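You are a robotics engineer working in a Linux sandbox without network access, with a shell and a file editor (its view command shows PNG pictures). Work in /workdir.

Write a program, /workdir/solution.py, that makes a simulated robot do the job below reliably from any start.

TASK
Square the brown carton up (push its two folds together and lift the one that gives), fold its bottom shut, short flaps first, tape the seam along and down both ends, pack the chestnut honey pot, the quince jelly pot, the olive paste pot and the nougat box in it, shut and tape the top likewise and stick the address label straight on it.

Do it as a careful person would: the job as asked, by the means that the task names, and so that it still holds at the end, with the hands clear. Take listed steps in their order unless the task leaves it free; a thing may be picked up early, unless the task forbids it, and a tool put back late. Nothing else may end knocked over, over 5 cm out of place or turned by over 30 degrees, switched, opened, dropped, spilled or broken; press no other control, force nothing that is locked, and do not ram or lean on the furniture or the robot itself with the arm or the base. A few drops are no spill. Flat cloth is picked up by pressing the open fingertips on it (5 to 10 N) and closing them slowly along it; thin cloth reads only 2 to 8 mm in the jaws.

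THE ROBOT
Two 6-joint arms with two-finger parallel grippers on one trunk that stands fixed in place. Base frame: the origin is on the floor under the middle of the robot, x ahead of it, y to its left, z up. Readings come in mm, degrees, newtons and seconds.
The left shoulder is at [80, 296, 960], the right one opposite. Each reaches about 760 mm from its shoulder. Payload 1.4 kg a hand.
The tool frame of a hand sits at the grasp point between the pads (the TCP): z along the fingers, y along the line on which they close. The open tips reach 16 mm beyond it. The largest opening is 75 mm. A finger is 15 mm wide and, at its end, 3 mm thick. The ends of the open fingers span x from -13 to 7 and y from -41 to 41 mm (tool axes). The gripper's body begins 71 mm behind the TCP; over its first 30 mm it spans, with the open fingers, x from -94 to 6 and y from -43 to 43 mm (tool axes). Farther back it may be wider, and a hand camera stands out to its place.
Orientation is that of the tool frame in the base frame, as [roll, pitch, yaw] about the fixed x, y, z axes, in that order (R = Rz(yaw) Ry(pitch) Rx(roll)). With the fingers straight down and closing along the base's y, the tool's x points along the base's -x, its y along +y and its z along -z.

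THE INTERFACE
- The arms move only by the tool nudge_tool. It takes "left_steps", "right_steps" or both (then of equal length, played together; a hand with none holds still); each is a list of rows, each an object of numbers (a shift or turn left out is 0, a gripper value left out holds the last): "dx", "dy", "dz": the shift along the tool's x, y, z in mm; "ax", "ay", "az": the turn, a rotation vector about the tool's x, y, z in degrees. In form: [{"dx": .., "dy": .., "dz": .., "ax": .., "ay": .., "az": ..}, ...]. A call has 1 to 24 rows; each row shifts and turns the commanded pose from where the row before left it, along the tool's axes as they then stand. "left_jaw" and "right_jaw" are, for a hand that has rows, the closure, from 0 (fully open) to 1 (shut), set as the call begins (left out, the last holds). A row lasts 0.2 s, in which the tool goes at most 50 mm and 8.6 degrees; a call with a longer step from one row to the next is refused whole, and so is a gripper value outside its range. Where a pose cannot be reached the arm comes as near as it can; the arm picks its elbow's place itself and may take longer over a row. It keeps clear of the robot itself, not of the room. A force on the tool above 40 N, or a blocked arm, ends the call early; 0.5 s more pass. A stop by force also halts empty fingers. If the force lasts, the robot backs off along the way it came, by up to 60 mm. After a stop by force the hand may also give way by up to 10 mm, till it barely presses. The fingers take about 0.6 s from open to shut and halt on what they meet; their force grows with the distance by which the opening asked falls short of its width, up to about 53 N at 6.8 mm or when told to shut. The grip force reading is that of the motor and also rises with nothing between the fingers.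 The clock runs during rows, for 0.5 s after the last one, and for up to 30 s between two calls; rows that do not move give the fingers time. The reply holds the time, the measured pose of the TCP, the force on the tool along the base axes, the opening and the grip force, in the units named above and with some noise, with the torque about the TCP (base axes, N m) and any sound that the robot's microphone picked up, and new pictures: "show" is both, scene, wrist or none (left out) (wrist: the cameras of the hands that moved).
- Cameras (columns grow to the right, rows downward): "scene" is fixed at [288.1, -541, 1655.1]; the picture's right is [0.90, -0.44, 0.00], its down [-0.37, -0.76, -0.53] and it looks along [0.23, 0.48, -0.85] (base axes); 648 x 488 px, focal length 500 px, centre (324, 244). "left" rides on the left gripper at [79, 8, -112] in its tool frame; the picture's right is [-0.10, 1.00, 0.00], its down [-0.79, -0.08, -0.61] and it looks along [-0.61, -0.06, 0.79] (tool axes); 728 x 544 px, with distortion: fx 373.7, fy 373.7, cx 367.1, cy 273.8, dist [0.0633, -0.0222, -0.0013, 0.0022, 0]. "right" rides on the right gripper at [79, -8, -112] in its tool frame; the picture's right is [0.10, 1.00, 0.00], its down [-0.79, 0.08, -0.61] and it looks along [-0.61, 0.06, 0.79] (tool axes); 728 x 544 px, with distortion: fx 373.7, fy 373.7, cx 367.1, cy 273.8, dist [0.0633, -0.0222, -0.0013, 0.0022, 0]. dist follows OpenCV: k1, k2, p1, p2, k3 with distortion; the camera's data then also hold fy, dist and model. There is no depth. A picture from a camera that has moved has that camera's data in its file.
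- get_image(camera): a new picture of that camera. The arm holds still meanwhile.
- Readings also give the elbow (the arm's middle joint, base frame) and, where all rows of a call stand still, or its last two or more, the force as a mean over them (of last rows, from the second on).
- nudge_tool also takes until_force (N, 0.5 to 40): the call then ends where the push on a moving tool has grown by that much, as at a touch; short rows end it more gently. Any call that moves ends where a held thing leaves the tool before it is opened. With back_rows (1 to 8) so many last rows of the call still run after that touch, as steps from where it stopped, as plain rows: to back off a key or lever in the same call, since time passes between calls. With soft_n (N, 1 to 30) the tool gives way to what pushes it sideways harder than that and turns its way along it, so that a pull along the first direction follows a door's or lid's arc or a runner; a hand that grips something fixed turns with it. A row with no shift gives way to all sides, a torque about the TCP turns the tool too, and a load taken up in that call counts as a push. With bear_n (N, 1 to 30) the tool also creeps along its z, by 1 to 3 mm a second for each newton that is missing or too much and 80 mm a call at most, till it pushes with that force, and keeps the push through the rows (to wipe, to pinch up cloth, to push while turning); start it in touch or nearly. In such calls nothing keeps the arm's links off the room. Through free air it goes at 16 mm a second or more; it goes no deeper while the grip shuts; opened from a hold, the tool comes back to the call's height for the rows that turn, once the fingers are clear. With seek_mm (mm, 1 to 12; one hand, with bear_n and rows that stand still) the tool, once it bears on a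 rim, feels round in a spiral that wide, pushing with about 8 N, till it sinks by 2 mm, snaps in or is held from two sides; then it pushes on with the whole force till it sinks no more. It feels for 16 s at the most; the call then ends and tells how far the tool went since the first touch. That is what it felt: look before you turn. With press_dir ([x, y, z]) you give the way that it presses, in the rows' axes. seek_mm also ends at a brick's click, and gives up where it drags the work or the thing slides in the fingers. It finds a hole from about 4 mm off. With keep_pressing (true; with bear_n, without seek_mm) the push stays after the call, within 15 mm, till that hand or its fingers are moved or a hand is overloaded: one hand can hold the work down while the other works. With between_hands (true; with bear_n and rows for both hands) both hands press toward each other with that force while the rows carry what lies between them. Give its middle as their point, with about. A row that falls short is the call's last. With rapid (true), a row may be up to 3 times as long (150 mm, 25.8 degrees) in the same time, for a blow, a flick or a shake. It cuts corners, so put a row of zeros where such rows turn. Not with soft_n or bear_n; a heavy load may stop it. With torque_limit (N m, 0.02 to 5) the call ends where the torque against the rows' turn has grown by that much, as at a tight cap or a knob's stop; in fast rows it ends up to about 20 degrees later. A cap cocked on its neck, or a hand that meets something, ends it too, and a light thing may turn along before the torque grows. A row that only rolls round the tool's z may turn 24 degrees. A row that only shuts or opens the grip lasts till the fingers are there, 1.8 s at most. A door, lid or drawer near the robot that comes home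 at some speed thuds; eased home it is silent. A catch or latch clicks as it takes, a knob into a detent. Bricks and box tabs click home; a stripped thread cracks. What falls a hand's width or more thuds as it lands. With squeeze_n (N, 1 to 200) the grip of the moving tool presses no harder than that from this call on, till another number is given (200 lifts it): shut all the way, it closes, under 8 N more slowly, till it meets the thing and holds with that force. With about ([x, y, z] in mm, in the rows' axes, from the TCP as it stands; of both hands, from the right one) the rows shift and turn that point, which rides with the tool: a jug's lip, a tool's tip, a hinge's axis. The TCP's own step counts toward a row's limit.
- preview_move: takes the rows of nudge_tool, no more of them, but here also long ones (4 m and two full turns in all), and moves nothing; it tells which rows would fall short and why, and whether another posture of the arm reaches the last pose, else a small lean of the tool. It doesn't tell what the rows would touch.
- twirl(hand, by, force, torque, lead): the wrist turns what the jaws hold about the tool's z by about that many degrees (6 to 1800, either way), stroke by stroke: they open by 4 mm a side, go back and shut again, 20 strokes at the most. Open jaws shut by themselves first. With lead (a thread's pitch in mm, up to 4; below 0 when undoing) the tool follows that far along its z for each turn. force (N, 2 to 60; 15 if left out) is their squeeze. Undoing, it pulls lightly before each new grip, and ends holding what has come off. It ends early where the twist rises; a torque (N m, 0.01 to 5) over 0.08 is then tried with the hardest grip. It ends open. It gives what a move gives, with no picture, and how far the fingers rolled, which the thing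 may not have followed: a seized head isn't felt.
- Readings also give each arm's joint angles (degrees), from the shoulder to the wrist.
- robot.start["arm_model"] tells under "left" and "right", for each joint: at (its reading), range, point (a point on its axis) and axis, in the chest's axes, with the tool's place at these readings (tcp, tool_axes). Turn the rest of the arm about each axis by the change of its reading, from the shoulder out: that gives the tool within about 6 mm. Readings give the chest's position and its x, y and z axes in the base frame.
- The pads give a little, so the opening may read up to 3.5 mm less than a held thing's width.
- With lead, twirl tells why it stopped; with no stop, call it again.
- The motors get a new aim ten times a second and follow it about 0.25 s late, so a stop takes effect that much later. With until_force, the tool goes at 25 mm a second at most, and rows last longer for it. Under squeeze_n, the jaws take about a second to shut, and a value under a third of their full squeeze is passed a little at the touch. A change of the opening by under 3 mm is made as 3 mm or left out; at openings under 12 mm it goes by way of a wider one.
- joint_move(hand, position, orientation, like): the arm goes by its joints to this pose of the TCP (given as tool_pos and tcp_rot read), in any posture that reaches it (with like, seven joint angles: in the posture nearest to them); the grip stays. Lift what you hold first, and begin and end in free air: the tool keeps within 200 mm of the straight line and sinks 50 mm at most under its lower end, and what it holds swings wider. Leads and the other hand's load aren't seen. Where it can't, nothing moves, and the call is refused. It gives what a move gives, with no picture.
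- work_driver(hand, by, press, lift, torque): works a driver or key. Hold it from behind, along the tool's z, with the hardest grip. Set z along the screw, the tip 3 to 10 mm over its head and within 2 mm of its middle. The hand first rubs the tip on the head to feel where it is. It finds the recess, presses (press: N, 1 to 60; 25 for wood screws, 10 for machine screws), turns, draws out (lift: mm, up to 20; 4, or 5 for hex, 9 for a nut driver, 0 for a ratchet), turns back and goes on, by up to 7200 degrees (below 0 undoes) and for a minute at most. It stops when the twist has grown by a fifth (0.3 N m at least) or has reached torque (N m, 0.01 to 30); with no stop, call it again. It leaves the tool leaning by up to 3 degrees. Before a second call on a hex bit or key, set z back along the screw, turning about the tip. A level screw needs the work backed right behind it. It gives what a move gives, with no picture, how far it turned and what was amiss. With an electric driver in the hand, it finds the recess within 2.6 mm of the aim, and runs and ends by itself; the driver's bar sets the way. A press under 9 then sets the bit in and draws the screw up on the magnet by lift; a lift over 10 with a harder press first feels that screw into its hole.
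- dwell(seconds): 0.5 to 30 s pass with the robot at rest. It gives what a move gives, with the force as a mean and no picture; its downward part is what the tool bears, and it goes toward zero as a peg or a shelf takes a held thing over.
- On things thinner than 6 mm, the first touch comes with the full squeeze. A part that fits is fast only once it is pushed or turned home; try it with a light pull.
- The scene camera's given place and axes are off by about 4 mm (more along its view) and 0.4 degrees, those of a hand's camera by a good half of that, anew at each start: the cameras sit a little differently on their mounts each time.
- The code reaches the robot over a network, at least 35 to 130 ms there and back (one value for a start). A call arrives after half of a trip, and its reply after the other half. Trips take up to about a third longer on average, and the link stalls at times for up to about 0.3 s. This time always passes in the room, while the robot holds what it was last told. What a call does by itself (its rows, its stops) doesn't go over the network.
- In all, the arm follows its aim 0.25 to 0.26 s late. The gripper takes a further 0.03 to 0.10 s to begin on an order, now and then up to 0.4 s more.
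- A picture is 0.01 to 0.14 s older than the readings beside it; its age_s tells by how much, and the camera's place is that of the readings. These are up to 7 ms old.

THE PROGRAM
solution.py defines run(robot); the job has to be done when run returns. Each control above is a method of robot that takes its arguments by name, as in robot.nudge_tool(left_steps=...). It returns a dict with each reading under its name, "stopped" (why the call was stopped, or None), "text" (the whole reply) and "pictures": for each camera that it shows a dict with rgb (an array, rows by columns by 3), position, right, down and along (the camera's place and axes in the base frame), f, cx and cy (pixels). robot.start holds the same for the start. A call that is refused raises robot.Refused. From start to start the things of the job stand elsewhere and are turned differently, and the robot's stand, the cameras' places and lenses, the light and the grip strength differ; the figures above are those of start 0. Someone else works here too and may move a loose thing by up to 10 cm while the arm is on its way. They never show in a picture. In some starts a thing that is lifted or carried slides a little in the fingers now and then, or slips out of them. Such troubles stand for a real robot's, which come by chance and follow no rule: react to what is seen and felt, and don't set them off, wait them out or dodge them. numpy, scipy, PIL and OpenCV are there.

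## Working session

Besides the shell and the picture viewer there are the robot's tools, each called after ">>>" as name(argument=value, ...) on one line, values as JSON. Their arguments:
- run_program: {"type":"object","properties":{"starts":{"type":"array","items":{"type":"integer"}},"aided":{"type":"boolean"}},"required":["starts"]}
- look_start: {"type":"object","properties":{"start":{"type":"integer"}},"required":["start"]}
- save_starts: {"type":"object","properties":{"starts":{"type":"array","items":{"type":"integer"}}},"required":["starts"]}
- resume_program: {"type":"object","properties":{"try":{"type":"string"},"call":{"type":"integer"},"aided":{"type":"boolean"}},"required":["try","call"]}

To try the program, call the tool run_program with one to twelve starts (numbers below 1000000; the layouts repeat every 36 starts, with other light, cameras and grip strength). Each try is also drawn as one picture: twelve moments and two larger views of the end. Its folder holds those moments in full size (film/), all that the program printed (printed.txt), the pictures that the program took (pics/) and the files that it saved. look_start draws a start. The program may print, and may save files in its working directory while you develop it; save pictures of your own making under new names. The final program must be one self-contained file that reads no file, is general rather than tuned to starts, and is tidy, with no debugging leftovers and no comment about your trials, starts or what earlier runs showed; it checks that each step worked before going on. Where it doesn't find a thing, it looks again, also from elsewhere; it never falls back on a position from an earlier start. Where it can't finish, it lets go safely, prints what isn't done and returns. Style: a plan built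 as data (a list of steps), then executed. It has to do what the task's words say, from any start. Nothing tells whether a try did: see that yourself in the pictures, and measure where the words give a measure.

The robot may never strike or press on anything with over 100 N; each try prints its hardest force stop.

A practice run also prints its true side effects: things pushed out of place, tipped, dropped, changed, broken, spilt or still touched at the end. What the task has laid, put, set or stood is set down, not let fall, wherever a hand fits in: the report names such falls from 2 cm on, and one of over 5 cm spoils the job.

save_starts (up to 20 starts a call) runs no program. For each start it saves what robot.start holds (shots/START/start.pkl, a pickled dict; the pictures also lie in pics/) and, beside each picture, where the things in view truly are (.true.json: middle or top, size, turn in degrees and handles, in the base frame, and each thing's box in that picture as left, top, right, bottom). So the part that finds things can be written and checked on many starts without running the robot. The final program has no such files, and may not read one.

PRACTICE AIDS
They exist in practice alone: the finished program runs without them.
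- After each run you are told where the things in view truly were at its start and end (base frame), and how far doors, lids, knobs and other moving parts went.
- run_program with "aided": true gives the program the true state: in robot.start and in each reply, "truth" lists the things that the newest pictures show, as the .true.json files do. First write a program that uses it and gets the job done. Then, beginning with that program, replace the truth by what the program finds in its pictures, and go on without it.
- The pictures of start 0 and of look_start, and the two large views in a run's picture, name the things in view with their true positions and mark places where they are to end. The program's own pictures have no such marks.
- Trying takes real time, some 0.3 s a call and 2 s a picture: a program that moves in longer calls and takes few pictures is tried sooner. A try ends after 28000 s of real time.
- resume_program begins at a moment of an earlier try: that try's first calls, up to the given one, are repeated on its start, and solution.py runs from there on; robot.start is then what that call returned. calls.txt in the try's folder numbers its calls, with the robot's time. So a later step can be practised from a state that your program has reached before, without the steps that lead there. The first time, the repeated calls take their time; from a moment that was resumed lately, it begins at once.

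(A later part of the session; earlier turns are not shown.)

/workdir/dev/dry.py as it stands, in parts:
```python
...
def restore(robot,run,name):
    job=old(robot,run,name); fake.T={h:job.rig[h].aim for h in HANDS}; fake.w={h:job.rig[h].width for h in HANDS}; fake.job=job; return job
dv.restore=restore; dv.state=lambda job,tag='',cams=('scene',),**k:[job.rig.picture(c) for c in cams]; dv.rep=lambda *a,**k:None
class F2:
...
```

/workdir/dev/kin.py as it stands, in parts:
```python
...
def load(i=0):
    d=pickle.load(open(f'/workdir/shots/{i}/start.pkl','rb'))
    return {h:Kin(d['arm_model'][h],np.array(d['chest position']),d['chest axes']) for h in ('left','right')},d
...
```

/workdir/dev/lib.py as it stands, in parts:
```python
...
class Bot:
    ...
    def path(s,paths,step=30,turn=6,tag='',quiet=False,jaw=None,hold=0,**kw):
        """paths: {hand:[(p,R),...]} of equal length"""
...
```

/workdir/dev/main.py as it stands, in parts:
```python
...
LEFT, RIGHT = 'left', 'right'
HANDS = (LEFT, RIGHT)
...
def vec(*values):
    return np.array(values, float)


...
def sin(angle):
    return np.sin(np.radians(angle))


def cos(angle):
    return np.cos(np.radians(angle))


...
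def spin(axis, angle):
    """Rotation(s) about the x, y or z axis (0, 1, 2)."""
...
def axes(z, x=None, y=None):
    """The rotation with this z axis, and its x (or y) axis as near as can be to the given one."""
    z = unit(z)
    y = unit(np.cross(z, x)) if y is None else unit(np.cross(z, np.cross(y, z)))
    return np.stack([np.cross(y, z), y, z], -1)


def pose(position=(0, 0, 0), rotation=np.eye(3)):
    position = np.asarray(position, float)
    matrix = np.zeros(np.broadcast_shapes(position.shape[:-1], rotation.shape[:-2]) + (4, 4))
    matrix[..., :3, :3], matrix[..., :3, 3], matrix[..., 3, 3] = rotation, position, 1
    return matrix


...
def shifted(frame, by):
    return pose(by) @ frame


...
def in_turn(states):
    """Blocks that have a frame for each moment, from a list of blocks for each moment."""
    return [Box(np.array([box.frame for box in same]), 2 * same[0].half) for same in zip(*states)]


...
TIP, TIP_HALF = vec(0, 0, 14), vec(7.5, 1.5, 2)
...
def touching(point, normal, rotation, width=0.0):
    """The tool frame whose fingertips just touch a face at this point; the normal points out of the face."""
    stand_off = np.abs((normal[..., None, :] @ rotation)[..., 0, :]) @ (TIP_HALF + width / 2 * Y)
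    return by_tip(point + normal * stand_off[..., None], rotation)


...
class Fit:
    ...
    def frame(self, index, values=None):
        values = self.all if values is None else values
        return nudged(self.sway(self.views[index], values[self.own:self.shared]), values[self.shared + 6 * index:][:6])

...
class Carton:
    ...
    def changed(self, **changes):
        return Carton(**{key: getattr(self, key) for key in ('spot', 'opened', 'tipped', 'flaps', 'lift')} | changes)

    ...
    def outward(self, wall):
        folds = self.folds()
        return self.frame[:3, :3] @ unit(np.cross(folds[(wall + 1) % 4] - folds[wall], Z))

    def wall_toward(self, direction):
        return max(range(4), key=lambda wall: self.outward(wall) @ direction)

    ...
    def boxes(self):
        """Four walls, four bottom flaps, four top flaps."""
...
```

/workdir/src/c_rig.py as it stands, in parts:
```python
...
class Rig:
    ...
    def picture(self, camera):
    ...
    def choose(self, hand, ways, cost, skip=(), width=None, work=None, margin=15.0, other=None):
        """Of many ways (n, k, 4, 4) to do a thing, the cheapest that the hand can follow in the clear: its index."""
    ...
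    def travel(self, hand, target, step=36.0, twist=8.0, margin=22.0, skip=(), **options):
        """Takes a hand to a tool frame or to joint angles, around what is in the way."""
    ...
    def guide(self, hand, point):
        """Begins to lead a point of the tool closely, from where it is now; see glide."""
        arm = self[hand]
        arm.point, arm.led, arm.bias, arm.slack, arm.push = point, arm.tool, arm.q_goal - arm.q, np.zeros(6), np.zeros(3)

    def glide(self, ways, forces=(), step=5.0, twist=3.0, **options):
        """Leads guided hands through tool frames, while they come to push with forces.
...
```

```bash
cd /workdir && for r in 030_start5 039_start5 047_start5 052_start5 063_start5; do echo "=== $r"; cat runs/$r/solution.py; done; echo; cat solution.py; ls runs | tail -30
```

```text
=== 030_start5
import sys; sys.path.insert(0,'/workdir/dev')
from dv import *
def run(robot):
    job=restore(robot,'022_start5','dragged'); rig=job.rig
    rig.things['gun']=[Box(flat_pose(481,-507,15,749),(307,135,58))]
    P,t,l=spot_of(job); rig.shift(LEFT,Z*50)
    n=3000; tilt=rig.random.uniform(20,50,n); sw=rig.random.uniform(-25,25,n); sg=rig.random.choice([-1,1],n)
    d=spin(2,sw)@t; z=d*sin(tilt)[:,None]-Z*cos(tilt)[:,None]; R=axes(z,y=t*sg[:,None])
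    low=np.stack([np.full(n,-1.),-sg*3.,np.full(n,15.)],1)
    at=lambda s,u,zz:pose(P(s,u,zz)-np.einsum('nij,nj->ni',R,low),R)
    W=np.stack([at(146,u,zz) for u,zz in ((-143,760),(-143,726.5),(-120,726.5))],1)
    x,y,yaw=job.carton.spot(); rig.things['sweep']=[block((-118,130),(-270,180),(770,890),flat_pose(x,y,yaw,0))]
    k=rig.choose(LEFT,W,abs(tilt-42)+abs(sw),skip=('carton','table'),width=0); print(rig.chosen,tilt[k],sw[k],sg[k]); W=W[k]; del rig.things['sweep']
    rig.travel(LEFT,W[0],jaws={LEFT:0},margin=15); rig.move({LEFT:W[1]}); rig.settle({LEFT:W[1]},1)
    rig.shift(LEFT,t*23,step=6)
    rig.shift(LEFT,-Z*14,step=3); rep(job,LEFT,'pin'); print(place(rig[LEFT].tool,low[k]))
    v=rig.look(RIGHT,P(300,-40,730),-Z,300)
    f=Fit(flat_shape,job.carton.spot()+np.r_[t[:2]*10,0],(10,10,4),[v],24); print(f.values,f.quality)
    job.keep(Carton.lying(*f.values)); save(job,'pinned')
    P,t,l=spot_of(job)
    tilt=rig.random.uniform(10,50,n); sw=rig.random.uniform(-50,35,n)
    d=spin(2,sw)@l; z=d*sin(tilt)[:,None]-Z*cos(tilt)[:,None]; R=axes(z,y=l*sg[:,None]); 
    W=np.stack([at(s,-100,zz) for s,zz in ((395,760),(395,723),(377,723),(220,865),(150,850))],1)
    k=rig.choose(RIGHT,W,abs(tilt-40)+.3*abs(sw),skip=('carton','table'),width=0); print(rig.chosen,tilt[k],sw[k],sg[k]); W=W[k]
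    rig.travel(RIGHT,W[0],jaws={RIGHT:0},margin=15); rig.move({RIGHT:W[1]}); rig.settle({RIGHT:W[1]},1); rep(job,RIGHT,'low')
    rig.shift(RIGHT,l*8); print(rig.touch({RIGHT:l},30)); rep(job,RIGHT,'in'); save(job,'atfold')
    G=rig[RIGHT].goal
    for phi in (0,5,10,20,35,55,75,90):
        rig.move({RIGHT:shifted(G,l*(160*(1-cos(phi))+12*cos(phi))+Z*(160*sin(phi)-phi*.1))},step=6); rep(job,RIGHT,str(phi)); state(job,str(phi))
    rep(job,LEFT); save(job,'raised')
=== 039_start5
import sys; sys.path.insert(0,'/workdir/dev')
from dv import *
def run(robot):
    job=restore(robot,'037_start5','standing'); rig=job.rig; truth_things(job)
    v=rig.picture('scene'); a,b=v.on_level([[357,218],[465,358]],TABLE); print(a,b)
    rig.things['leaflet']=[block((0,200),(-215,215),(0,120),flat_pose(*((a+b)/2)[:2],yaw_of(a-b)-90)),block((50,150),(-215,215),(120,280),flat_pose(*((a+b)/2)[:2],yaw_of(a-b)-90))]
    job.keep(Carton((439,-22,-9),51))
    vs=[rig.look(RIGHT,job.carton.frame[:3,3],unit(X+Y*.4-Z*1.2),380),v]; job.measure(vs,shear=6,flaps=3); cs(job); save(job,'lying')
    c=job.carton; n=4000; best=[]
    for wall in (RIGHT_END,LEFT_END):
        G,sl,al=job.pinches(c,BOTTOM,wall,n); yaw=rig.random.uniform(-180,180,n); spot=np.array([390,-150])
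        E0=c.changed(spot=(0,0,0),tipped=90).frame; E=pose(np.r_[spot,0],spin(2,yaw))@E0
        W=np.stack([c.frame@G@pose(-Z*45),c.frame@G,pose(Z*60)@c.frame@G,pose(Z*40)@E@G,E@G,E@G@pose(-Z*45)],1)
        q,room=rig[RIGHT].reach(W); ok=room.min(1)>5
        try:
            k0=rig.clearance(RIGHT,q[ok,:2],('carton',),30,c.boxes()).min(1); cost=.3*abs(wrap(yaw[ok],180))+3*np.maximum(15-k0,0)+3*np.maximum(15-room[ok].min(1),0)+1e3*(k0<0); k=np.where(ok)[0][cost.argmin()]
            print(wall,ok.sum(),cost.min(),sl[k],al[k],yaw[k],q[k,1],q[k,4]); best.append((cost.min(),W[k],c.changed(spot=np.r_[spot,yaw[k]],tipped=90)))
        except ValueError: pass
    _,W,end=min(best,key=lambda b:b[0]); h=RIGHT
    rig.travel(h,W[0],jaws={h:30},margin=15); rig.settle({h:W[0]}); rig.move({h:W[1]},step=10); rig.settle({h:W[1]}); rep(job,h,'at')
    rig.grip(h,0,hold=5,squeeze_n=30); rep(job,h,'shut'); state(job)
    rig.move({h:W[2]},step=10); rep(job,h,'up'); rig.shift(h,-Z*15,step=5); rep(job,h,'down'); rig.shift(h,Z*15,step=5); rep(job,h,'up'); state(job); save(job,'lifted')
    rig[h].load=c.balls(W[1]); del rig.things['carton']
    rig.travel(h,W[3],step=22,twist=6,margin=15); rep(job,h,'turned'); state(job)
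    rig.move({h:W[4]},step=6); rep(job,h,'set'); state(job); rig[h].load=np.zeros((0,4)); job.keep(end)
    rig.grip(h,30,hold=4); rig.move({h:W[5]}); rig.park(h)
    vs=[rig.look(RIGHT,job.carton.frame[:3,3],unit(X*.3+Y*.5-Z),420)]+state(job,'up'); job.measure(vs,shear=8,flaps=3,reach=36); cs(job); save(job,'standing'); sheet(job,vs,'a.png')
=== 047_start5
import sys; sys.path.insert(0,'/workdir/dev')
from dv import *
def run(robot):
    job=restore(robot,'039_start5','lifted'); rig=job.rig; h=RIGHT
    G=flat_pose(481,-507,15,749)@pose((141,-50.5,0)); rig.things['gun']=gun_boxes(G)
    c=job.carton; g=inverse(shifted(c.frame,60*Z))@rig[h].goal; wall=LEFT_END
    end=c.changed(spot=(0,0,-148),tipped=90,opened=74); end=end.changed(spot=end.spot+np.r_[vec(420,-120)-end.frame[:2,3],0])
    flap=lambda s:s.boxes()[4+wall].frame
    g=inverse(shifted(flap(c),60*Z))@rig[h].goal; E=flap(end)@g; print(rig[h].reach(E),E[:3,2])
    rig[h].load=c.balls(shifted(rig[h].goal,-60*Z)); del rig.things['carton']
    rig.travel(h,shifted(E,40*Z),step=22,twist=6,margin=15); state(job,'air'); rig.move({h:E},step=6); rig[h].load=np.zeros((0,4)); job.keep(end); state(job,'set'); save(job,'set')
    for a in (10,20,30,40,48):
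        s=end.folded(BOTTOM,{wall:a}); rig.move({h:flap(s)@g},step=6,twist=3); print(a,rig[h].force,tq(job,h),change_between(rig[h].tool,rig[h].goal),end=''); state(job)
    rig.robot.dwell(seconds=4); rig.move({h:flap(end.folded(BOTTOM,{wall:27}))@g},step=6,twist=3)
    rig.grip(h,30,hold=4); rig.move({h:rig[h].goal@pose(-50*Z)}); job.keep(end.folded(BOTTOM,{wall:27}).opened_to(90,wall)); rig.park(h)
    vs=[rig.look(RIGHT,job.carton.frame[:3,3],unit(X*.3+Y*.5-Z),420)]+state(job,'up'); job.measure(vs,shear=5,flaps=4,reach=36); cs(job); save(job,'locked'); sheet(job,vs,'a.png')
=== 052_start5
import sys; sys.path.insert(0,'/workdir/dev')
from dv import *
def run(robot):
    job=restore(robot,'049_start5','standing'); rig=job.rig; end=BOTTOM; SEAM=spin(2,122.)@X; FAR=np.cross(SEAM,Z)
    c=job.carton; L,R,N,F=(c.wall_toward(d) for d in (SEAM,-SEAM,-FAR,FAR)); A,B=F,N
    for wall in (L,R):
        c=job.carton; sq=c.opened_to(90+.5*(90-c.opened),(wall+2)%4); there=sq.folded(end,{wall:48}).changed(opened=90).placed((420,-120),L,SEAM)
        states=[c,c,sq]+[sq.folded(end,{wall:a}) for a in (12,24,36,48)]+[there,there.folded(end,{wall:27})]
        job.bend(RIGHT,states,end,wall); state(job,'bent')
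        if wall==L: job.let_go(RIGHT); job.find_carton([RIGHT],shear=4,flaps=3); cs(job)
    job.find_carton([LEFT],shear=3,flaps=3,reach=30); cs(job); save(job,'locked')
    states=job.folding(end,{L:100})
    wl=job.pick(LEFT,states,job.pushes(states,end,L,(68,58),(-45,45),FAR))
    job.follow({LEFT:wl},{LEFT:0},states[-1]); rep(job,LEFT); job.let_go(RIGHT)
    job.find_carton([RIGHT],shear=2,flaps=4,reach=30); cs(job); state(job); save(job,'shortL')
    c=job.carton; states=job.folding(end,{R:96})
    rig.things['sweep']=[c.folded(end,{A:a}).flap(end,A) for a in (20,40,60,80)]
    wr=job.pick(RIGHT,states,job.pushes(states,end,R,(71,72),(22,50),c.outward(B),75),75); del rig.things['sweep']
    job.follow({RIGHT:wr},{RIGHT:75},states[-1]); rep(job,LEFT); rep(job,RIGHT); state(job,'shorts')
    rig.move({LEFT:rig[LEFT].goal@pose(-40*Z)}); job.keep(job.carton.folded(end,{L:95})); state(job,'held'); save(job,'shorts')
    job.bend(LEFT,job.folding(end,{A:70})+[job.carton.folded(end,{A:42})],end,A,SEAM); rep(job,LEFT); state(job,'A')
    rig.move({RIGHT:rig[RIGHT].goal@pose(-40*Z)}); job.keep(job.carton.folded(end,{L:86,R:86})); rig.park(RIGHT); job.let_go(LEFT)
    job.find_carton([LEFT],shear=2,flaps=4); cs(job); state(job,'A alone'); save(job,'longA')
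    job.bend(LEFT,job.folding(end,{B:70})+[job.carton.folded(end,{B:42})],end,B,SEAM); rep(job,LEFT); job.let_go(LEFT)
    job.find_carton([LEFT],shear=2,flaps=4); cs(job); state(job,'roof'); save(job,'roof')
=== 063_start5
import sys; sys.path.insert(0,'/workdir/dev')
from dv import *
def run(robot):
    job=restore(robot,'054_start5','ready'); rig=job.rig; end=BOTTOM; SEAM=spin(2,122.)@X; FAR=np.cross(SEAM,Z)
    c=job.carton; L,R,N,F=(c.wall_toward(d) for d in (SEAM,-SEAM,-FAR,FAR))
    G=job.gun_in_hand; job.gun_in_hand=turned(G,-5.5*Y,place(G,[-141,50.5,0])); print(change_between(inverse(gun_grasp(15)),job.gun_in_hand))
    rig.shift(LEFT,-11*Z)
    way=c.outward(L); edge=c.frame[:3,3]-way*113.5+Z*52.25; g=inverse(job.gun_in_hand); side=np.cross(way,Z); B=np.array([way,side,Z])
    def go(s,h,lean,fs=0,fz=0,w=0,say=True):
        e=rig.glide(RIGHT,gun_at(edge+way*s+Z*h+side*w,way,float(lean))@g,job.gun_in_hand[:3,3],way*fs-Z*fz)
        if say: print((s,h),(-B@e[:3]).round().astype(int),'F',(B@rig[RIGHT].force).round().astype(int))
    rig.start_glide(RIGHT); go(-30,-58,-40,say=0); go(-25,-58,-40,say=0); go(-18,-58,-40,say=0); go(-12,-58,-40,2,say=0); go(-12,-57,-40,4,say=0)
    for h in (-45,-33,-21,-9): go(-12,h,-40,4,say=0)
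    state(job,'up',gun=True)
    go(-12,-4,-40,1); go(-14,14,-35,say=0); go(-2,16,-15,say=0); go(0,12,0,0,2); go(3,12,0,0,6)
    for s in (15,30,45,60,75,90,105): go(s,12,0,0,6,say=0)
    state(job,'top',gun=True); rig.picture(LEFT); save(job,'top')
    rig.move({LEFT:rig[LEFT].goal@pose(-60*Z)},step=8); rig.park(LEFT)
    for s,l in ((125,10),(145,20),(165,30),(185,40),(205,50),(220,60)): go(s,12,l,0,6,say=0)
    state(job,'edge',gun=True); save(job,'edge')
    at=lambda s,h,lean:gun_at(edge+way*s+Z*h,way,float(lean))@g
    def go(s,h,lean,fs=0,fz=0,say=True):
        e=rig.glide(RIGHT,at(s,h,lean),job.gun_in_hand[:3,3],way*fs-Z*fz)
        if say: print((s,h,lean),(-B@e[:3]).round().astype(int),'F',(B@rig[RIGHT].force).round().astype(int))
    path=np.array([at(220,12,60),at(245,12,70),at(239,-58,70),at(243,-58,35),at(275,-50,35)]); q,room=rig[RIGHT].reach(path); print(room,rig.clearance(RIGHT,q,skip=('carton',)))
    n=3000; Rr,ang=tilts(rig,n,-Z,.6); pts=edge+way*rig.random.uniform(110,190,(n,1))+side*rig.random.uniform(45,70,(n,1))
    W=np.stack([touching(pts+Z*h,Z,Rr) for h in (40,0,0,0,0)],1)
    rig.grip(LEFT,0); k=rig.choose(LEFT,W,.3*ang,('carton',),0,c.boxes(),25,other=q); print(rig.chosen,B@(pts[k]-edge),B@Rr[k][:,2]*100)
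    rig.travel(LEFT,W[k,0],margin=15); rig.start_glide(LEFT); rig.glide(LEFT,W[k,1],TIP); rig.glide(LEFT,W[k,1],TIP,-14*Z); rep(job,LEFT); save(job,'pinned')
    go(224,12,62,0,2); go(243,14,70,say=0); go(243,-2,70,say=0); go(239,-3,70,-2); go(239,-5,70,-4)
    for h in (-17,-30,-44,-58): go(239,h,70,-4)
    state(job,'down',gun=True); save(job,'down')
    for l in (55,45,35,28): go(239,-58,l,-3)
    go(270,-50,35); state(job,'off'); 
    rig.shift(LEFT,50*Z); rig.park(LEFT); rig.shift(RIGHT,90*Z)
    rig.travel(RIGHT,pose((430,-480,900))@pose(rotation=spin(2,35.))@pose((141,-50.5,0))@g,step=25,twist=6); state(job,'away')
    snap(job,'a.png',edge+way*220,-way-Z,260); save(job,'taped')

import sys; sys.path.insert(0,'/workdir/dev')
from dv import *
def run(robot):
    job=restore(robot,'064_start5','gunless'); rig=job.rig; end=BOTTOM; SEAM=spin(2,122.)@X; FAR=np.cross(SEAM,Z)
    start=job.carton; L=start.wall_toward(SEAM); goal=start.changed(tipped=0).placed((430,-130),L,spin(2,105.)@X); leftward=SEAM
    change = np.r_[goal.spot[:2] - start.spot[:2], wrap(goal.spot[2] - start.spot[2])]
    path = [start] * 2 + [start.changed(spot=start.spot + change * k, lift=30, tipped=start.tipped + k * (goal.tipped - start.tipped)) for k in np.linspace(0, 1, 9)] + [goal] * 2
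    walls = {LEFT: start.wall_toward(leftward), RIGHT: start.wall_toward(-leftward)}
    ways = {hand: job.pick(hand, path, job.clasps(path, wall), CLASP, ['other']) for hand, wall in walls.items()}
    for hand, way in ways.items():
        rig.travel(hand, way[0], jaws={hand: CLASP}, margin=15); rig.guide(hand, TIP)
    for k, force in [(0, 0), (1, 0), (1, 2), (1,7),(2,7),(3,7),(4,7),(4,12),(5,12)]:
        off = rig.glide({hand: way[k] for hand, way in ways.items()}, {hand: -force * path[k].outward(wall) for hand, wall in walls.items()})
        if force>2:
            print(k, *[off[hand].round() for hand in HANDS], path[k].frame[:3,3]); state(job)
    for h in HANDS: rig.picture(h)
036_start5
037_start5
038_start5
039_start5
040_start5
041_start5
042_start5
043_start5
044_start5
045_start5
046_start5
047_start5
048_start5
049_start5
050_start5
051_start5
052_start5
053_start5
054_start5
055_start5
056_start5
057_start5
058_start5
059_start5
060_start5
061_start5
062_start5
063_start5
064_start5
065_start5
```

```bash
cd /workdir && ls runs/065_start5 runs/065_start5/film; cat runs/065_start5/printed.txt | head -60; python - <<'E'
import json
d=json.load(open('shots/5/pics/000_scene.true.json')) if __import__('os').path.exists('shots/5/pics/000_scene.true.json') else None
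print(json.dumps(d)[:3500])
E
```

```text
runs/065_start5:
calls.txt
film
film.png
pics
printed.txt
solution.py

runs/065_start5/film:
00_638s.png
01_674s.png
02_674s.png
03_680s.png
04_682s.png
05_684s.png
06_684s.png
07_686s.png
08_687s.png
09_689s.png
10_689s.png
11_689s.png
left [26.7 15.9  7.2] [323.5 -13.4 852.9] [ 92.9 -20.2 -30.9] [ -8.3 -88.7 -45.5]
right [ 7.3 22.1 48.2] [ 527.9 -172.9  860.2] [ 18.   97.2 -14.8] [-27.3  44.4 -85.3]
1 [-2.  1. -1. -0.  0.  0.] [ 3. -4.  1. -0.  0. -0.] [ 419.8 -102.3  851.5]
 #415 | bB90 fB90 lB90 rB90 C[478, -37, 852] y140 t90 lw90 bT-4 rT1
2 [-1.  2.  0. -0. -0.  1.] [ 5. -4.  3.  0.  1. -0.] [ 419.8 -102.3  881.5]
 #417 | bB90 fB90 lB90 rB90 C[472, -38, 857] y143 t90 lw90 bT-4 rT1
3 [ 1.  5.  1. -0. -1.  1.] [ 5. -5. -3. -1.  1. -1.] [ 421.1 -105.8  895.3]
 #419 | bB90 fB90 lB90 rB90 C[471, -36, 851] y145 t90 lw90 bT-4 rT1
4 [-1.  2. -1. -0. -0.  0.] [ 4. -5. -1. -1.  0. -0.] [ 422.3 -109.2  903.4]
 #421 | bB90 fB90 lB90 rB90 C[484, -38, 851] y140 t90 lw90 bT-4 rT1
4 [ 3.  7.  1.  0. -1.  2.] [ 5. -9. -1. -0. -0. -0.] [ 422.3 -109.2  903.4]
 #423 | bB90 fB90 lB90 rB90 C[482, -36, 852] y140 t90 lw90 bT-4 rT1
5 [-1.  4. -2. -0.  0.  0.] [ 4. -8.  0. -0.  2. -1.] [ 423.6 -112.7  905.7]
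 #425 | bB90 fB90 lB90 rB90 C[492, -46, 854] y134 t90 lw90 lT9 rT1
{"time_s": 0.0, "things": [{"name": "brown carton", "centre": [368.0, -72.0, 722.0], "size": [220.0, 101.0, 4.0], "yaw": -85.0, "tilt": 0, "foot_top_z": [720.0, 723.0]}, {"name": "chestnut honey pot", "centre": [424.0, 147.0, 753.0], "size": [52.0, 52.0, 66.0], "yaw": -100.0, "tilt": 0, "foot_top_z": [720.0, 786.0], "box": [197, 190, 224, 224]}, {"name": "brown carton inside", "top": [324.0, -76.0, 803.0], "size": [208.0, 148.0], "yaw": -85.0}, {"name": "quince jelly pot", "centre": [435.0, 317.0, 753.0], "size": [52.0, 52.0, 66.0], "yaw": -91.0, "tilt": 0, "foot_top_z": [720.0, 786.0], "box": [176, 145, 201, 176]}, {"name": "olive paste pot", "centre": [496.0, 233.0, 753.0], "size": [52.0, 52.0, 66.0], "yaw": 62.0, "tilt": 0, "foot_top_z": [720.0, 786.0], "box": [213, 156, 237, 189]}, {"name": "nougat box", "centre": [328.0, 273.0, 755.0], "size": [60.0, 40.0, 70.0], "yaw": -130.0, "tilt": 0, "foot_top_z": [720.0, 790.0]}, {"name": "address label", "centre": [591.0, 113.0, 795.0], "size": [76.0, 114.0, 0.0], "yaw": -116.0, "tilt": 0, "foot_top_z": [794.0, 796.0], "box": [255, 165, 306, 191]}, {"name": "brown carton left bottom flap", "centre": [279.0, -49.0, 728.0], "handles": [[249.0, -77.0, 729.0]], "moves": "turns", "axis": [0.08, -1.0, 0.03], "pivot": [319.0, -46.0, 728.0], "now": 0.0, "shut_open": [90.0, 0.0], "box": [149, 269, 217, 341]}, {"name": "brown carton front bottom flap", "centre": [277.0, -79.0, 722.0], "handles": [[242.0, -47.0, 722.0]], "moves": "turns", "axis": [-0.08, 1.0, 0.0], "pivot": [318.0, -76.0, 722.0], "now": 0.0, "shut_open": [90.0, 0.0], "box": [148, 288, 215, 360]}, {"name": "brown carton left wall", "centre": [366.0, -42.0, 728.0], "moves": "turns", "axis": [-1.0, -0.08, 0.0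], "pivot": [372.0, -122.0, 729.0], "now": 2.0, "shut_open": [90.0, 0.0], "box": [184, 248, 258, 321]}, {"name": "brown carton left top flap", "centre": [453.0, -35.0, 728.0], "handles": [[485.0, -33.0, 728.0]], "moves": "turns", "axis": [-0.08, 1.0, -0.03], "pivot": [412.0, -38.0, 728.0], "now": 0.0, "shut_open": [90.0, 0.0], "box": [224, 233, 291, 297]}, {"name": "brown carton back bottom flap", "centre": [290.0, -239.0, 731.0], "handles": [[261.0, -277.0, 731.0]], "moves": "turns", "axis": [0.08, -1.0, 0.0], "pivot": [330.0, -236.0, 731.0], "now": 0.0, "shut_open": [90.0, 0.0], "box": [179, 323, 271, 438]}, {"name": "brown carton front top flap", "centre": [459.0, -65.0, 722.0], "handles": [[491.0, -62.0, 722.0]], "moves": "turns", "axis": [0.08, -1.0, 0.0], "pivot": [419.0, -68.0, 722.0], "now": 0.0, "shut_open": [90.0, 0.0], "box": [256, 234, 292, 298]}, {"name": "brown carton back wall", "centre": [381.0, -232.0, 731.0], "moves": "turns", "axis": [-1.0, -0.08, 0.0], "pivot": [390.0, -341.0, 729.0], "now": 178.0, "shut_open": [90.0, 0.0], "box": [215, 297, 320, 414]}, {"name": "brown carton right bottom flap", "centre": [296.0, -269.0, 725.0], "handles": [[262.0, -246.0, 724.0]], "moves": "turns", "axis": [-0.08, 1.0, -0.03], "pivot": [337.0, -265.0, 725.0], "now": -0.0, "shut_open": [90.0, 0.0], "box": [233, 413, 271, 438]}, {"name": "brown carton right wall", "centre": [383.0, -262.0, 725.0], "moves": "turns", "axis": [-1.0, -0.08, 0.0], "pivot": [377.0, -182.0, 723.0], "now": 2.0, "shut_open": [90.0, 0.0], "box": [275, 384, 318, 413]}]}
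```

View /workdir/runs/065_start5/film.png

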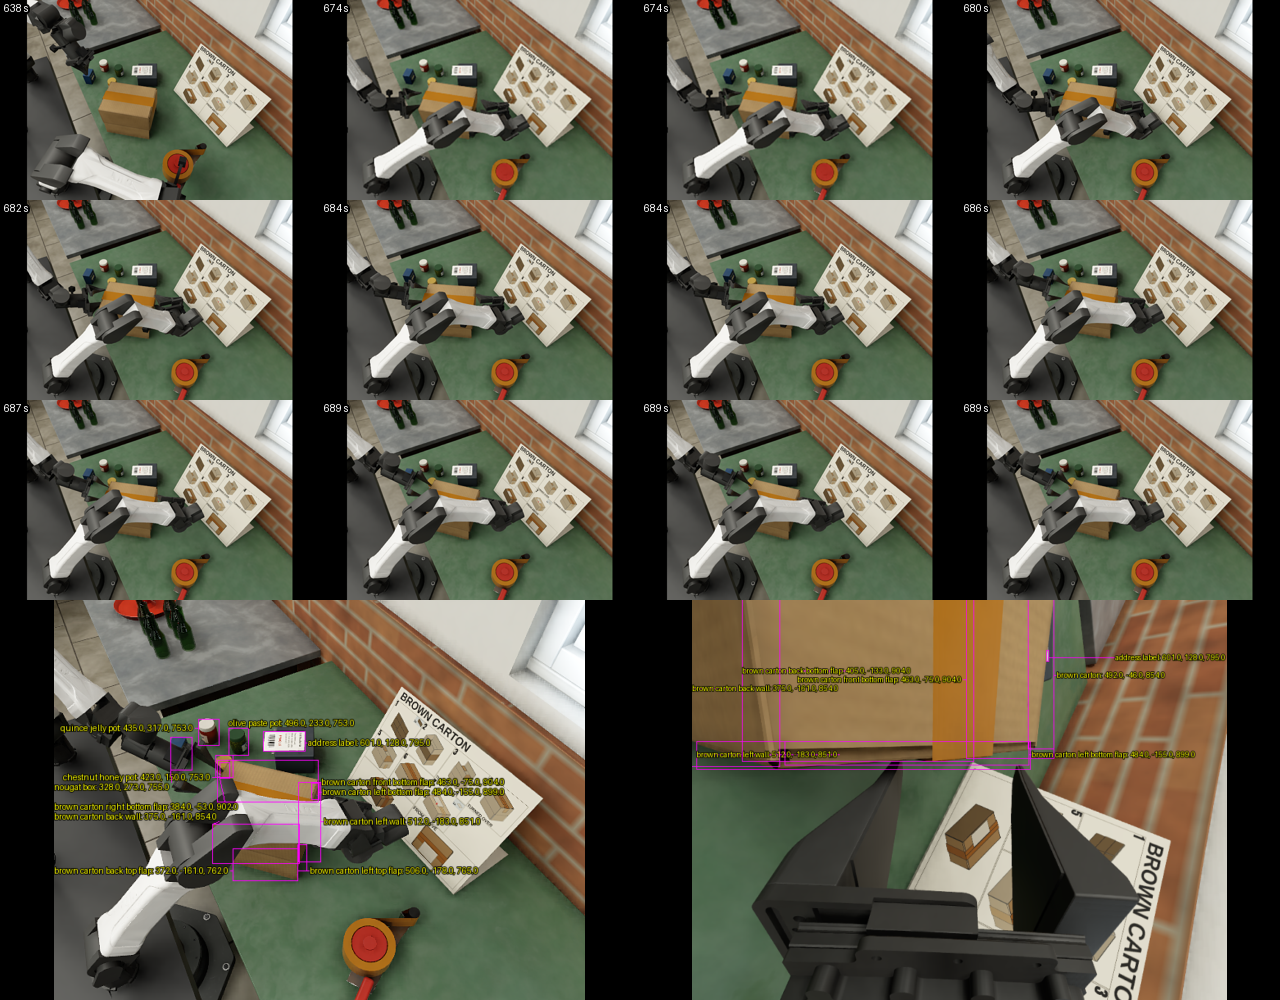

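View /workdir/start0/pics/000_scene.png

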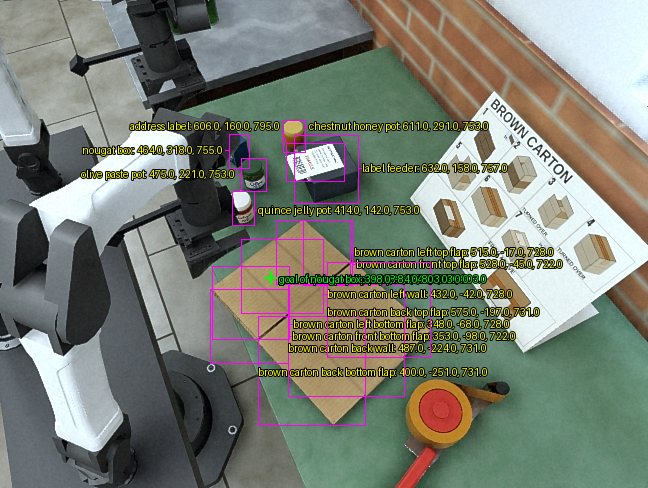

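```bash
cd /workdir && cat runs/064_start5/printed.txt | tail -30; echo; cat runs/047_start5/printed.txt | head; echo; cat runs/039_start5/printed.txt | head -20; cat runs/022_start5/solution.py; cat runs/022_start5/printed.txt
```

```text
 fit [ 420.  -102.5 -130.8] o90 B[90 90 90 90] T[ 1  7 -4  0] q0.85/228
== gunless call 408 t664.8
left [26.7 15.9  7.2] [323.5 -13.4 852.9] [ 92.9 -20.2 -30.9] [ -8.3 -88.7 -45.5]
right [ 7.3 22.1 48.2] [ 527.9 -172.9  860.2] [ 18.   97.2 -14.8] [-27.3  44.4 -85.3]
0 [-3.  6. -4.] [ 0. -1. -2.] [-1.  1.  2.] [-4.  2.  1.]
1 [-1.  1. -4.] [ 0. -0. -0.] [-1.  3.  2.] [ 4. -2. -3.]
1 [-1.  2.  0.] [ 1. -1.  1.] [-3.  4.  2.] [ 6. -3. -3.]
1 [-2.  2. -0.] [ 2. -4.  0.] [-6.  8. -2.] [ 9. -6. -2.]
2 [-2.  2.  0.] [ 4. -4.  2.] [-6.  5. -2.] [ 6. -3. -2.]
3 [-1.  5. -0.] [ 5. -3. -4.] [-4.  1. -0.] [ 8. -4. -2.]
4 [-2.  2. -1.] [ 4. -4. -1.] [-4.  3. -0.] [ 5. -4. -3.]
5 [-4.  3. -5.] [ 2. -4. -1.] [-5.  5. -0.] [ 6. -4. -1.]
6 [-11.   7. -13.] [-5.  0.  0.] [-11.  11.  11.] [ 2. -5.  0.]
7 [-25.  16. -26.] [-12.   9.   5.] [-13.  15.  18.] [  4. -10.   3.]
8 [-47.  26. -36.] [-13.  21.   9.] [-10.  21.  28.] [  3. -14.   2.]
  STOP#422 stopped in row 3 (left hand): the force on the tool passed its limit at 47 N (the readings are from after the 
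Traceback (most recent call last):
  File "solution.py", line 9, in run
    job.tip_over(goal,SEAM); state(job,'tipped')
    ~~~~~~~~~~~~^^^^^^^^^^^
  File "/workdir/dev/main.py", line 1326, in tip_over
    off = rig.glide({hand: way[k] for hand, way in ways.items()},
  File "/workdir/dev/main.py", line 815, in glide
    raise Trouble(f'a hand is held up: {stopped}')
main.Trouble: a hand is held up: stopped in row 3 (left hand): the force on the tool passed its limit at 47 N (the readings are from after the stop); the commanded pose is now the measured one

(array([ 10. , -10.1, 137.9,  -7.3,  84.8,  -3.1]), np.float64(37.1383984162519)) [ 0.8  0.2 -0.5]
air #178 | bB-4 fB1 lB-2 rB4 C[503, -103, 886] y121 t88 lw74 bT-5 fT-1 lT9
set #180 | bB-3 fB1 lB-1 rB4 C[502, -101, 853] y125 t90 lw71 fT-1 lT9
== set call 180 t274.4
10 [ 1.4 -2.4  5.7] [ 4.5 11.2  2.9] [-1.8 -6.1 -2.7 -3.2  0.2 -0.3] #182 | bB-2 fB0 lB5 rB4 C[500, -91, 857] y128 t91 lw68 fT-1 lT9
20 [-1.7 -2.3  4. ] [6.  9.2 1.1] [-4.1 -7.3 -6.6 -3.9  1.5  0.1] #184 | bB-2 fB-3 lB14 rB4 C[505, -89, 863] y128 t93 lw67 fT-2 lT9
30 [-1. -6. 20.] [15.3 36.9  9.7] [-10.4 -19.9 -19.6 -10.5   3.8  -1. ] #186 | bB-1 fB-4 lB14 rB4 C[517, -69, 880] y130 t97 lw65 fT-2 lT9
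40 [-2.8 -2.5 18.5] [16.2 34.7  8.4] [ -6.5 -25.8  -8.6 -11.5   2.   -2.3] #188 | bB0 fB-6 lB17 rB4 C[513, -50, 873] y129 t103 lw62 fT-2 lT9
48 [-0.5  0.2  4.3] [ 5.6  5.5 -1.3] [-3.4 -7.1 -1.6 -4.7  1.3 -0.4] #190 | bB-9 fB-6 lB42 rB4 C[523, -75, 857] y116 t94 lw80 bT-25 lT11
up #198 | bB-1 fB-3 lB22 rB4 C[503, -95, 851] y121 t92 lw77 bT-22 lT11

['carton', 'chestnut honey pot', 'quince jelly pot', 'olive paste pot', 'nougat box', 'label feeder', 'gun']
[710.6 -30.8 720. ] [ 704.1 -433.8  720. ]
 fit [440.2 -23.6  -8.9] o51 B[0 0 0 1] T[ 0  0 -1  1] q1.00/75
== lying call 164 t245.1
3 1 1110.7288157279836 -61.77835865302242 -22.5855252707184 -162.24604075833324 [  7.8   3.5 167.8 -32.1  67.   37.1] [ 76.   34.6  93.3  64.1 150.3 -75. ]
1 507 29.542763602742706 60.40506100366565 27.453381579977318 -165.1737205035394 [  63.9   30.7  138.7  -34.   107.4 -103.8] [ 38.1 -11.6 133.8  19.8 140.1  43.7]
at r p[340.4  36.5 808.3] lag[-0.9  1.8  0.6] [-0.2 -0.1  0.6] F[-0.5 -1.7  0.7] w30.4 q[  64   31  139  -34  108 -104]
shut r p[341.2  36.4 808.6] lag[-1.7  2.   0.3] [0.1 0.2 0.3] F[-0.4 -0.4 -0.4] w2.9 q[  64   31  139  -34  107 -104]
 #171 | bB-1 fB1 lB0 rB4 lw50 bT-5 fT-1 lT4 rT-0
up r p[341.4  36.7 867.3] lag[-1.2 -0.8  0.4] [-0.4  0.3 -0. ] F[-0.1  0.1 -2.6] w2.9 q[  64   18  137  -20  107 -104]
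down r p[340.5  34.8 853.3] lag[-0.3  1.  -0.6] [ 0.6  0.  -0.1] F[-0.4 -0.2  2.5] w2.9 q[  64   20  138  -22  107 -104]
up r p[340.5  35.3 866.2] lag[-0.3  0.6  1.5] [ 0.1  0.3 -0.1] F[-0.3  0.1 -3.5] w2.9 q[  64   18  137  -20  107 -104]
 #175 | bB-3 fB1 lB1 rB4 lw66 bT-5 fT-1 lT8
== lifted call 175 t262.0
turned r p[ 375.7 -197.5  996.7] lag[4.  0.  2.8] [ 0.3 -1.5 -0.3] F[-0.7 -0.4  1.3] w2.9 q[ 38 -14 126  32 139  44]
 #178 | bB-4 fB1 lB-1 rB4 C[501, -132, 885] y80 t88 lw77 bT-5 fT-0 lT9
set r p[ 379.1 -198.2  959.7] lag[ 0.6  0.7 -0.2] [ 0.3 -0.3 -0. ] F[-0.9  1.   2.6] w2.9 q[ 38 -12 134  20 140  44]
 #180 | bB-4 fB1 lB-1 rB4 C[503, -132, 853] y82 t90 lw74 bT-5 fT-0 lT9
up #186 | bB-1 fB1 lB-1 rB4 C[502, -133, 851] y82 t90 lw74 bT-5 lT9
 fit [ 404.6 -133.3 -174.2] o60 B[ 0  1 -1  0] T[ 0  0 -1  1] q0.44/38
import sys; sys.path.insert(0,'/workdir/dev')
from dv import *
def run(robot):
    job=restore(robot,'021_start5','survey'); rig=job.rig; truth_things(job)
    P,t,l=spot_of(job)
    R,c=tilts(rig,3000,-Z,.5)
    a=P(185,10,732.5); b=a+t*70
    ways=np.stack([by_tip(p,R) for p in (a+Z*30,a,b)],1)
    k=rig.choose(LEFT,ways,c,skip=('carton','table'),width=0); print(rig.chosen); W=ways[k]
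    rig.travel(LEFT,W[0],jaws={LEFT:0}); rig.move({LEFT:shifted(W[1],Z*7)}); print(rig.touch({LEFT:-Z},20)); rep(job,LEFT,'touch'); print('tip',place(rig[LEFT].tool,TIP))
    p0=place(rig[LEFT].tool,TIP)
    rig.shift(LEFT,t*72,step=10); rep(job,LEFT,'drag')
    d=place(rig[LEFT].tool,TIP)-p0; d[2]=0
    vs=state(job,'dragged',cams=('scene',))
    v=rig.look(RIGHT,P(250,-40,730),X*.3-Z,300)
    f=Fit(flat_shape,job.carton.spot()+np.r_[d[:2],0],(10,10,4),[v]+vs,24); print(f.values,f.quality,job.carton.spot()+np.r_[d[:2],0])
    job.keep(Carton.lying(*f.values)); save(job,'dragged')
    P,t,l=spot_of(job)
    for tilt in (40,35,30,25,20):
      for sg in (1,-1):
        z=t*sin(tilt)-Z*cos(tilt); up=t*cos(tilt)+Z*sin(tilt)
        R=axes(z,y=up*sg); T=by_tip(P(255,-145,724),R,vec(-1,-sg*20,15))
        print(tilt,sg,end=' '); check(job,RIGHT,T,skip=('table','carton'),w=40)
['carton', 'chestnut honey pot', 'quince jelly pot', 'olive paste pot', 'nougat box', 'label feeder']
(np.float64(17.174889827189546), np.float64(86.8830758679618), np.float64(15.217739580040824))
['left']
touch l p[ 373.2 -145.9  745.3] lag[ 2.1  0.1 -8.9] [ 0.2 -0.6  0.5] F[-0.8  2.6 12. ] w0.0 q[ 50  61  70  35  92 100]
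tip [ 376.8 -147.6  730.8]
drag l p[ 446.4 -149.2  746.3] lag[ 0.7  9.  -9.9] [ 2.5 -0.3  0.1] F[-6.6  3.5  5.1] w0.0 q[44 74 43 46 90 95]
dragged #54 | bB0 fB0 lB0 C[432, -80, 722] y-82 t0 lw2 bT0 fT0 lT0
[426.1 -81.3   8.1] 0.9702970297029703 [436.6 -77.3   4.4]
== dragged call 56 t90.4
40 1 right [ -0.  37. 177. -73.  85.  84.] -2 6
40 -1 right [ 34.  32. 174. -62. 106. -69.] 1 3
35 1 right [  1.  26. 174. -54.  86.  84.] 1 24
35 -1 right [ 32.  24. 171. -47. 103. -70.] 4 20
30 1 right [  1.  20. 170. -39.  87.  84.] 5 43
30 -1 right [ 30.  20. 167. -34. 100. -70.] 8 36
25 1 right [  2.  17. 165. -26.  87.  84.] 10 46
25 -1 right [ 29.  18. 162. -23.  98. -71.] 13 27
20 1 right [  2.  17. 160. -16.  88.  85.] 15 40
20 -1 right [ 27.  18. 157. -13.  96. -72.] 18 19
```

```bash
cd /workdir && cat >> dev/dv.py <<'E'
def tube(job,tag=''):
    rb=job.rig.robot; job.rig.picture('scene'); T=rb.fresh
    ax=[t['axis'] for n,t in T.items() if n.endswith('wall')]
    print(tag,f'#{rb.n}','axis',ax[:1],{n.split()[2][0]:[int(v) for v in t['centre']] for n,t in T.items() if n.endswith('wall')},[int(v) for v in T.get('brown carton',{}).get('centre',[])])
E
sed -i 's/dv.rep=lambda \*a,\*\*k:None/dv.rep=dv.tube=lambda *a,**k:None/' dev/dry.py
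cat > solution.py <<'E'
import sys; sys.path.insert(0,'/workdir/dev')
from dv import *
def run(robot):
    job=restore(robot,'064_start5','gunless'); rig=job.rig; SEAM=spin(2,122.)@X
    c=job.carton; walls={LEFT:c.wall_toward(SEAM),RIGHT:c.wall_toward(-SEAM)}; mid=c.frame[:3,3]; n=1500
    for mode in ('shut','pad'):
        W={}; P={}; width=0 if mode=='shut' else 75
        for h,w in walls.items():
            o=c.outward(w); side=np.cross(Z,o); r=rig.random
            sl=r.uniform(35,65,(n,1)); sw=r.uniform(-25,25,(n,1)); d=(-o*cos(sl)-Z*sin(sl))*cos(sw)+side*sin(sw); flip=r.choice([-1,1],(n,1))
            if mode=='shut':
                R=axes(d,r.normal(0,1,(n,3))); G=touching(mid+o*113.5+0*d,o,R); pts=np.tile(TIP,(n,1))
            else:
                R=axes(d,y=(o-Z)*flip); pts=vec(0,0,15)+flip*Y*37.5; G=pose(mid+o*113.5+Z*14-np.einsum('nij,nj->ni',R,pts),R)
            ways=np.stack([shifted(G,o*25+Z*10),G,shifted(G,Z*40)],1)
            k=rig.choose(h,ways,.3*abs(sl[:,0]-50)+.3*abs(sw[:,0]),('carton','other'),width,in_turn([s.boxes() for s in (c,c,c.changed(lift=40))])); W[h]=ways[k]; P[h]=pts[k]; print(h,rig.chosen,sl[k],sw[k])
        for h in HANDS: rig.travel(h,W[h][0],jaws={h:width},margin=15); rig.guide(h,P[h])
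        for z,f in ((0,0),(0,3),(0,9),(30,9),(30,9),(0,9),(0,18),(30,18),(0,18),(0,0)):
            off=rig.glide({h:shifted(W[h][1],Z*z) for h in HANDS},{h:-f*c.outward(w) for h,w in walls.items()})
            if f>3: print(mode,z,f,*[off[h][:3].round() for h in HANDS],*[rig[h].force.round() for h in HANDS],end=' '); tube(job)
        rig.glide({h:W[h][0] for h in HANDS})
E
python dev/dry.py | tail -30
```

```text
left [36.9 16.5  0.4] [50.3] [-1.]
right [14.4 18.6 10.5] [62.7] [22.3]
shut 0 9 [-0. -0.  0.] [ 0. -0.  0.] [0 0 0] [0 0 0] shut 30 9 [-0. -0.  0.] [-0. -0.  0.] [0 0 0] [0 0 0] shut 30 9 [-0. -0.  0.] [ 0. -0.  0.] [0 0 0] [0 0 0] shut 0 9 [ 0. -0.  0.] [ 0. -0. -0.] [0 0 0] [0 0 0] shut 0 18 [ 0. -0.  0.] [ 0. -0.  0.] [0 0 0] [0 0 0] shut 30 18 [ 0. -0. -0.] [-0. -0.  0.] [0 0 0] [0 0 0] shut 0 18 [0. 0. 0.] [ 0.  0. -0.] [0 0 0] [0 0 0] left [25.6 17.2  0.1] [50.1] [0.]
right [12.5 14.3 18. ] [64.3] [24.]
pad 0 9 [ 0. -0. -0.] [ 0. -0. -0.] [0 0 0] [0 0 0] pad 30 9 [-0.  0.  0.] [-0. -0.  0.] [0 0 0] [0 0 0] pad 30 9 [-0.  0.  0.] [-0. -0.  0.] [0 0 0] [0 0 0] pad 0 9 [-0.  0.  0.] [0. 0. 0.] [0 0 0] [0 0 0] pad 0 18 [-0.  0.  0.] [ 0. -0.  0.] [0 0 0] [0 0 0] pad 30 18 [-0.  0.  0.] [-0. -0.  0.] [0 0 0] [0 0 0] pad 0 18 [-0.  0.  0.] [ 0. -0. -0.] [0 0 0] [0 0 0] DRY OK 0.4
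```

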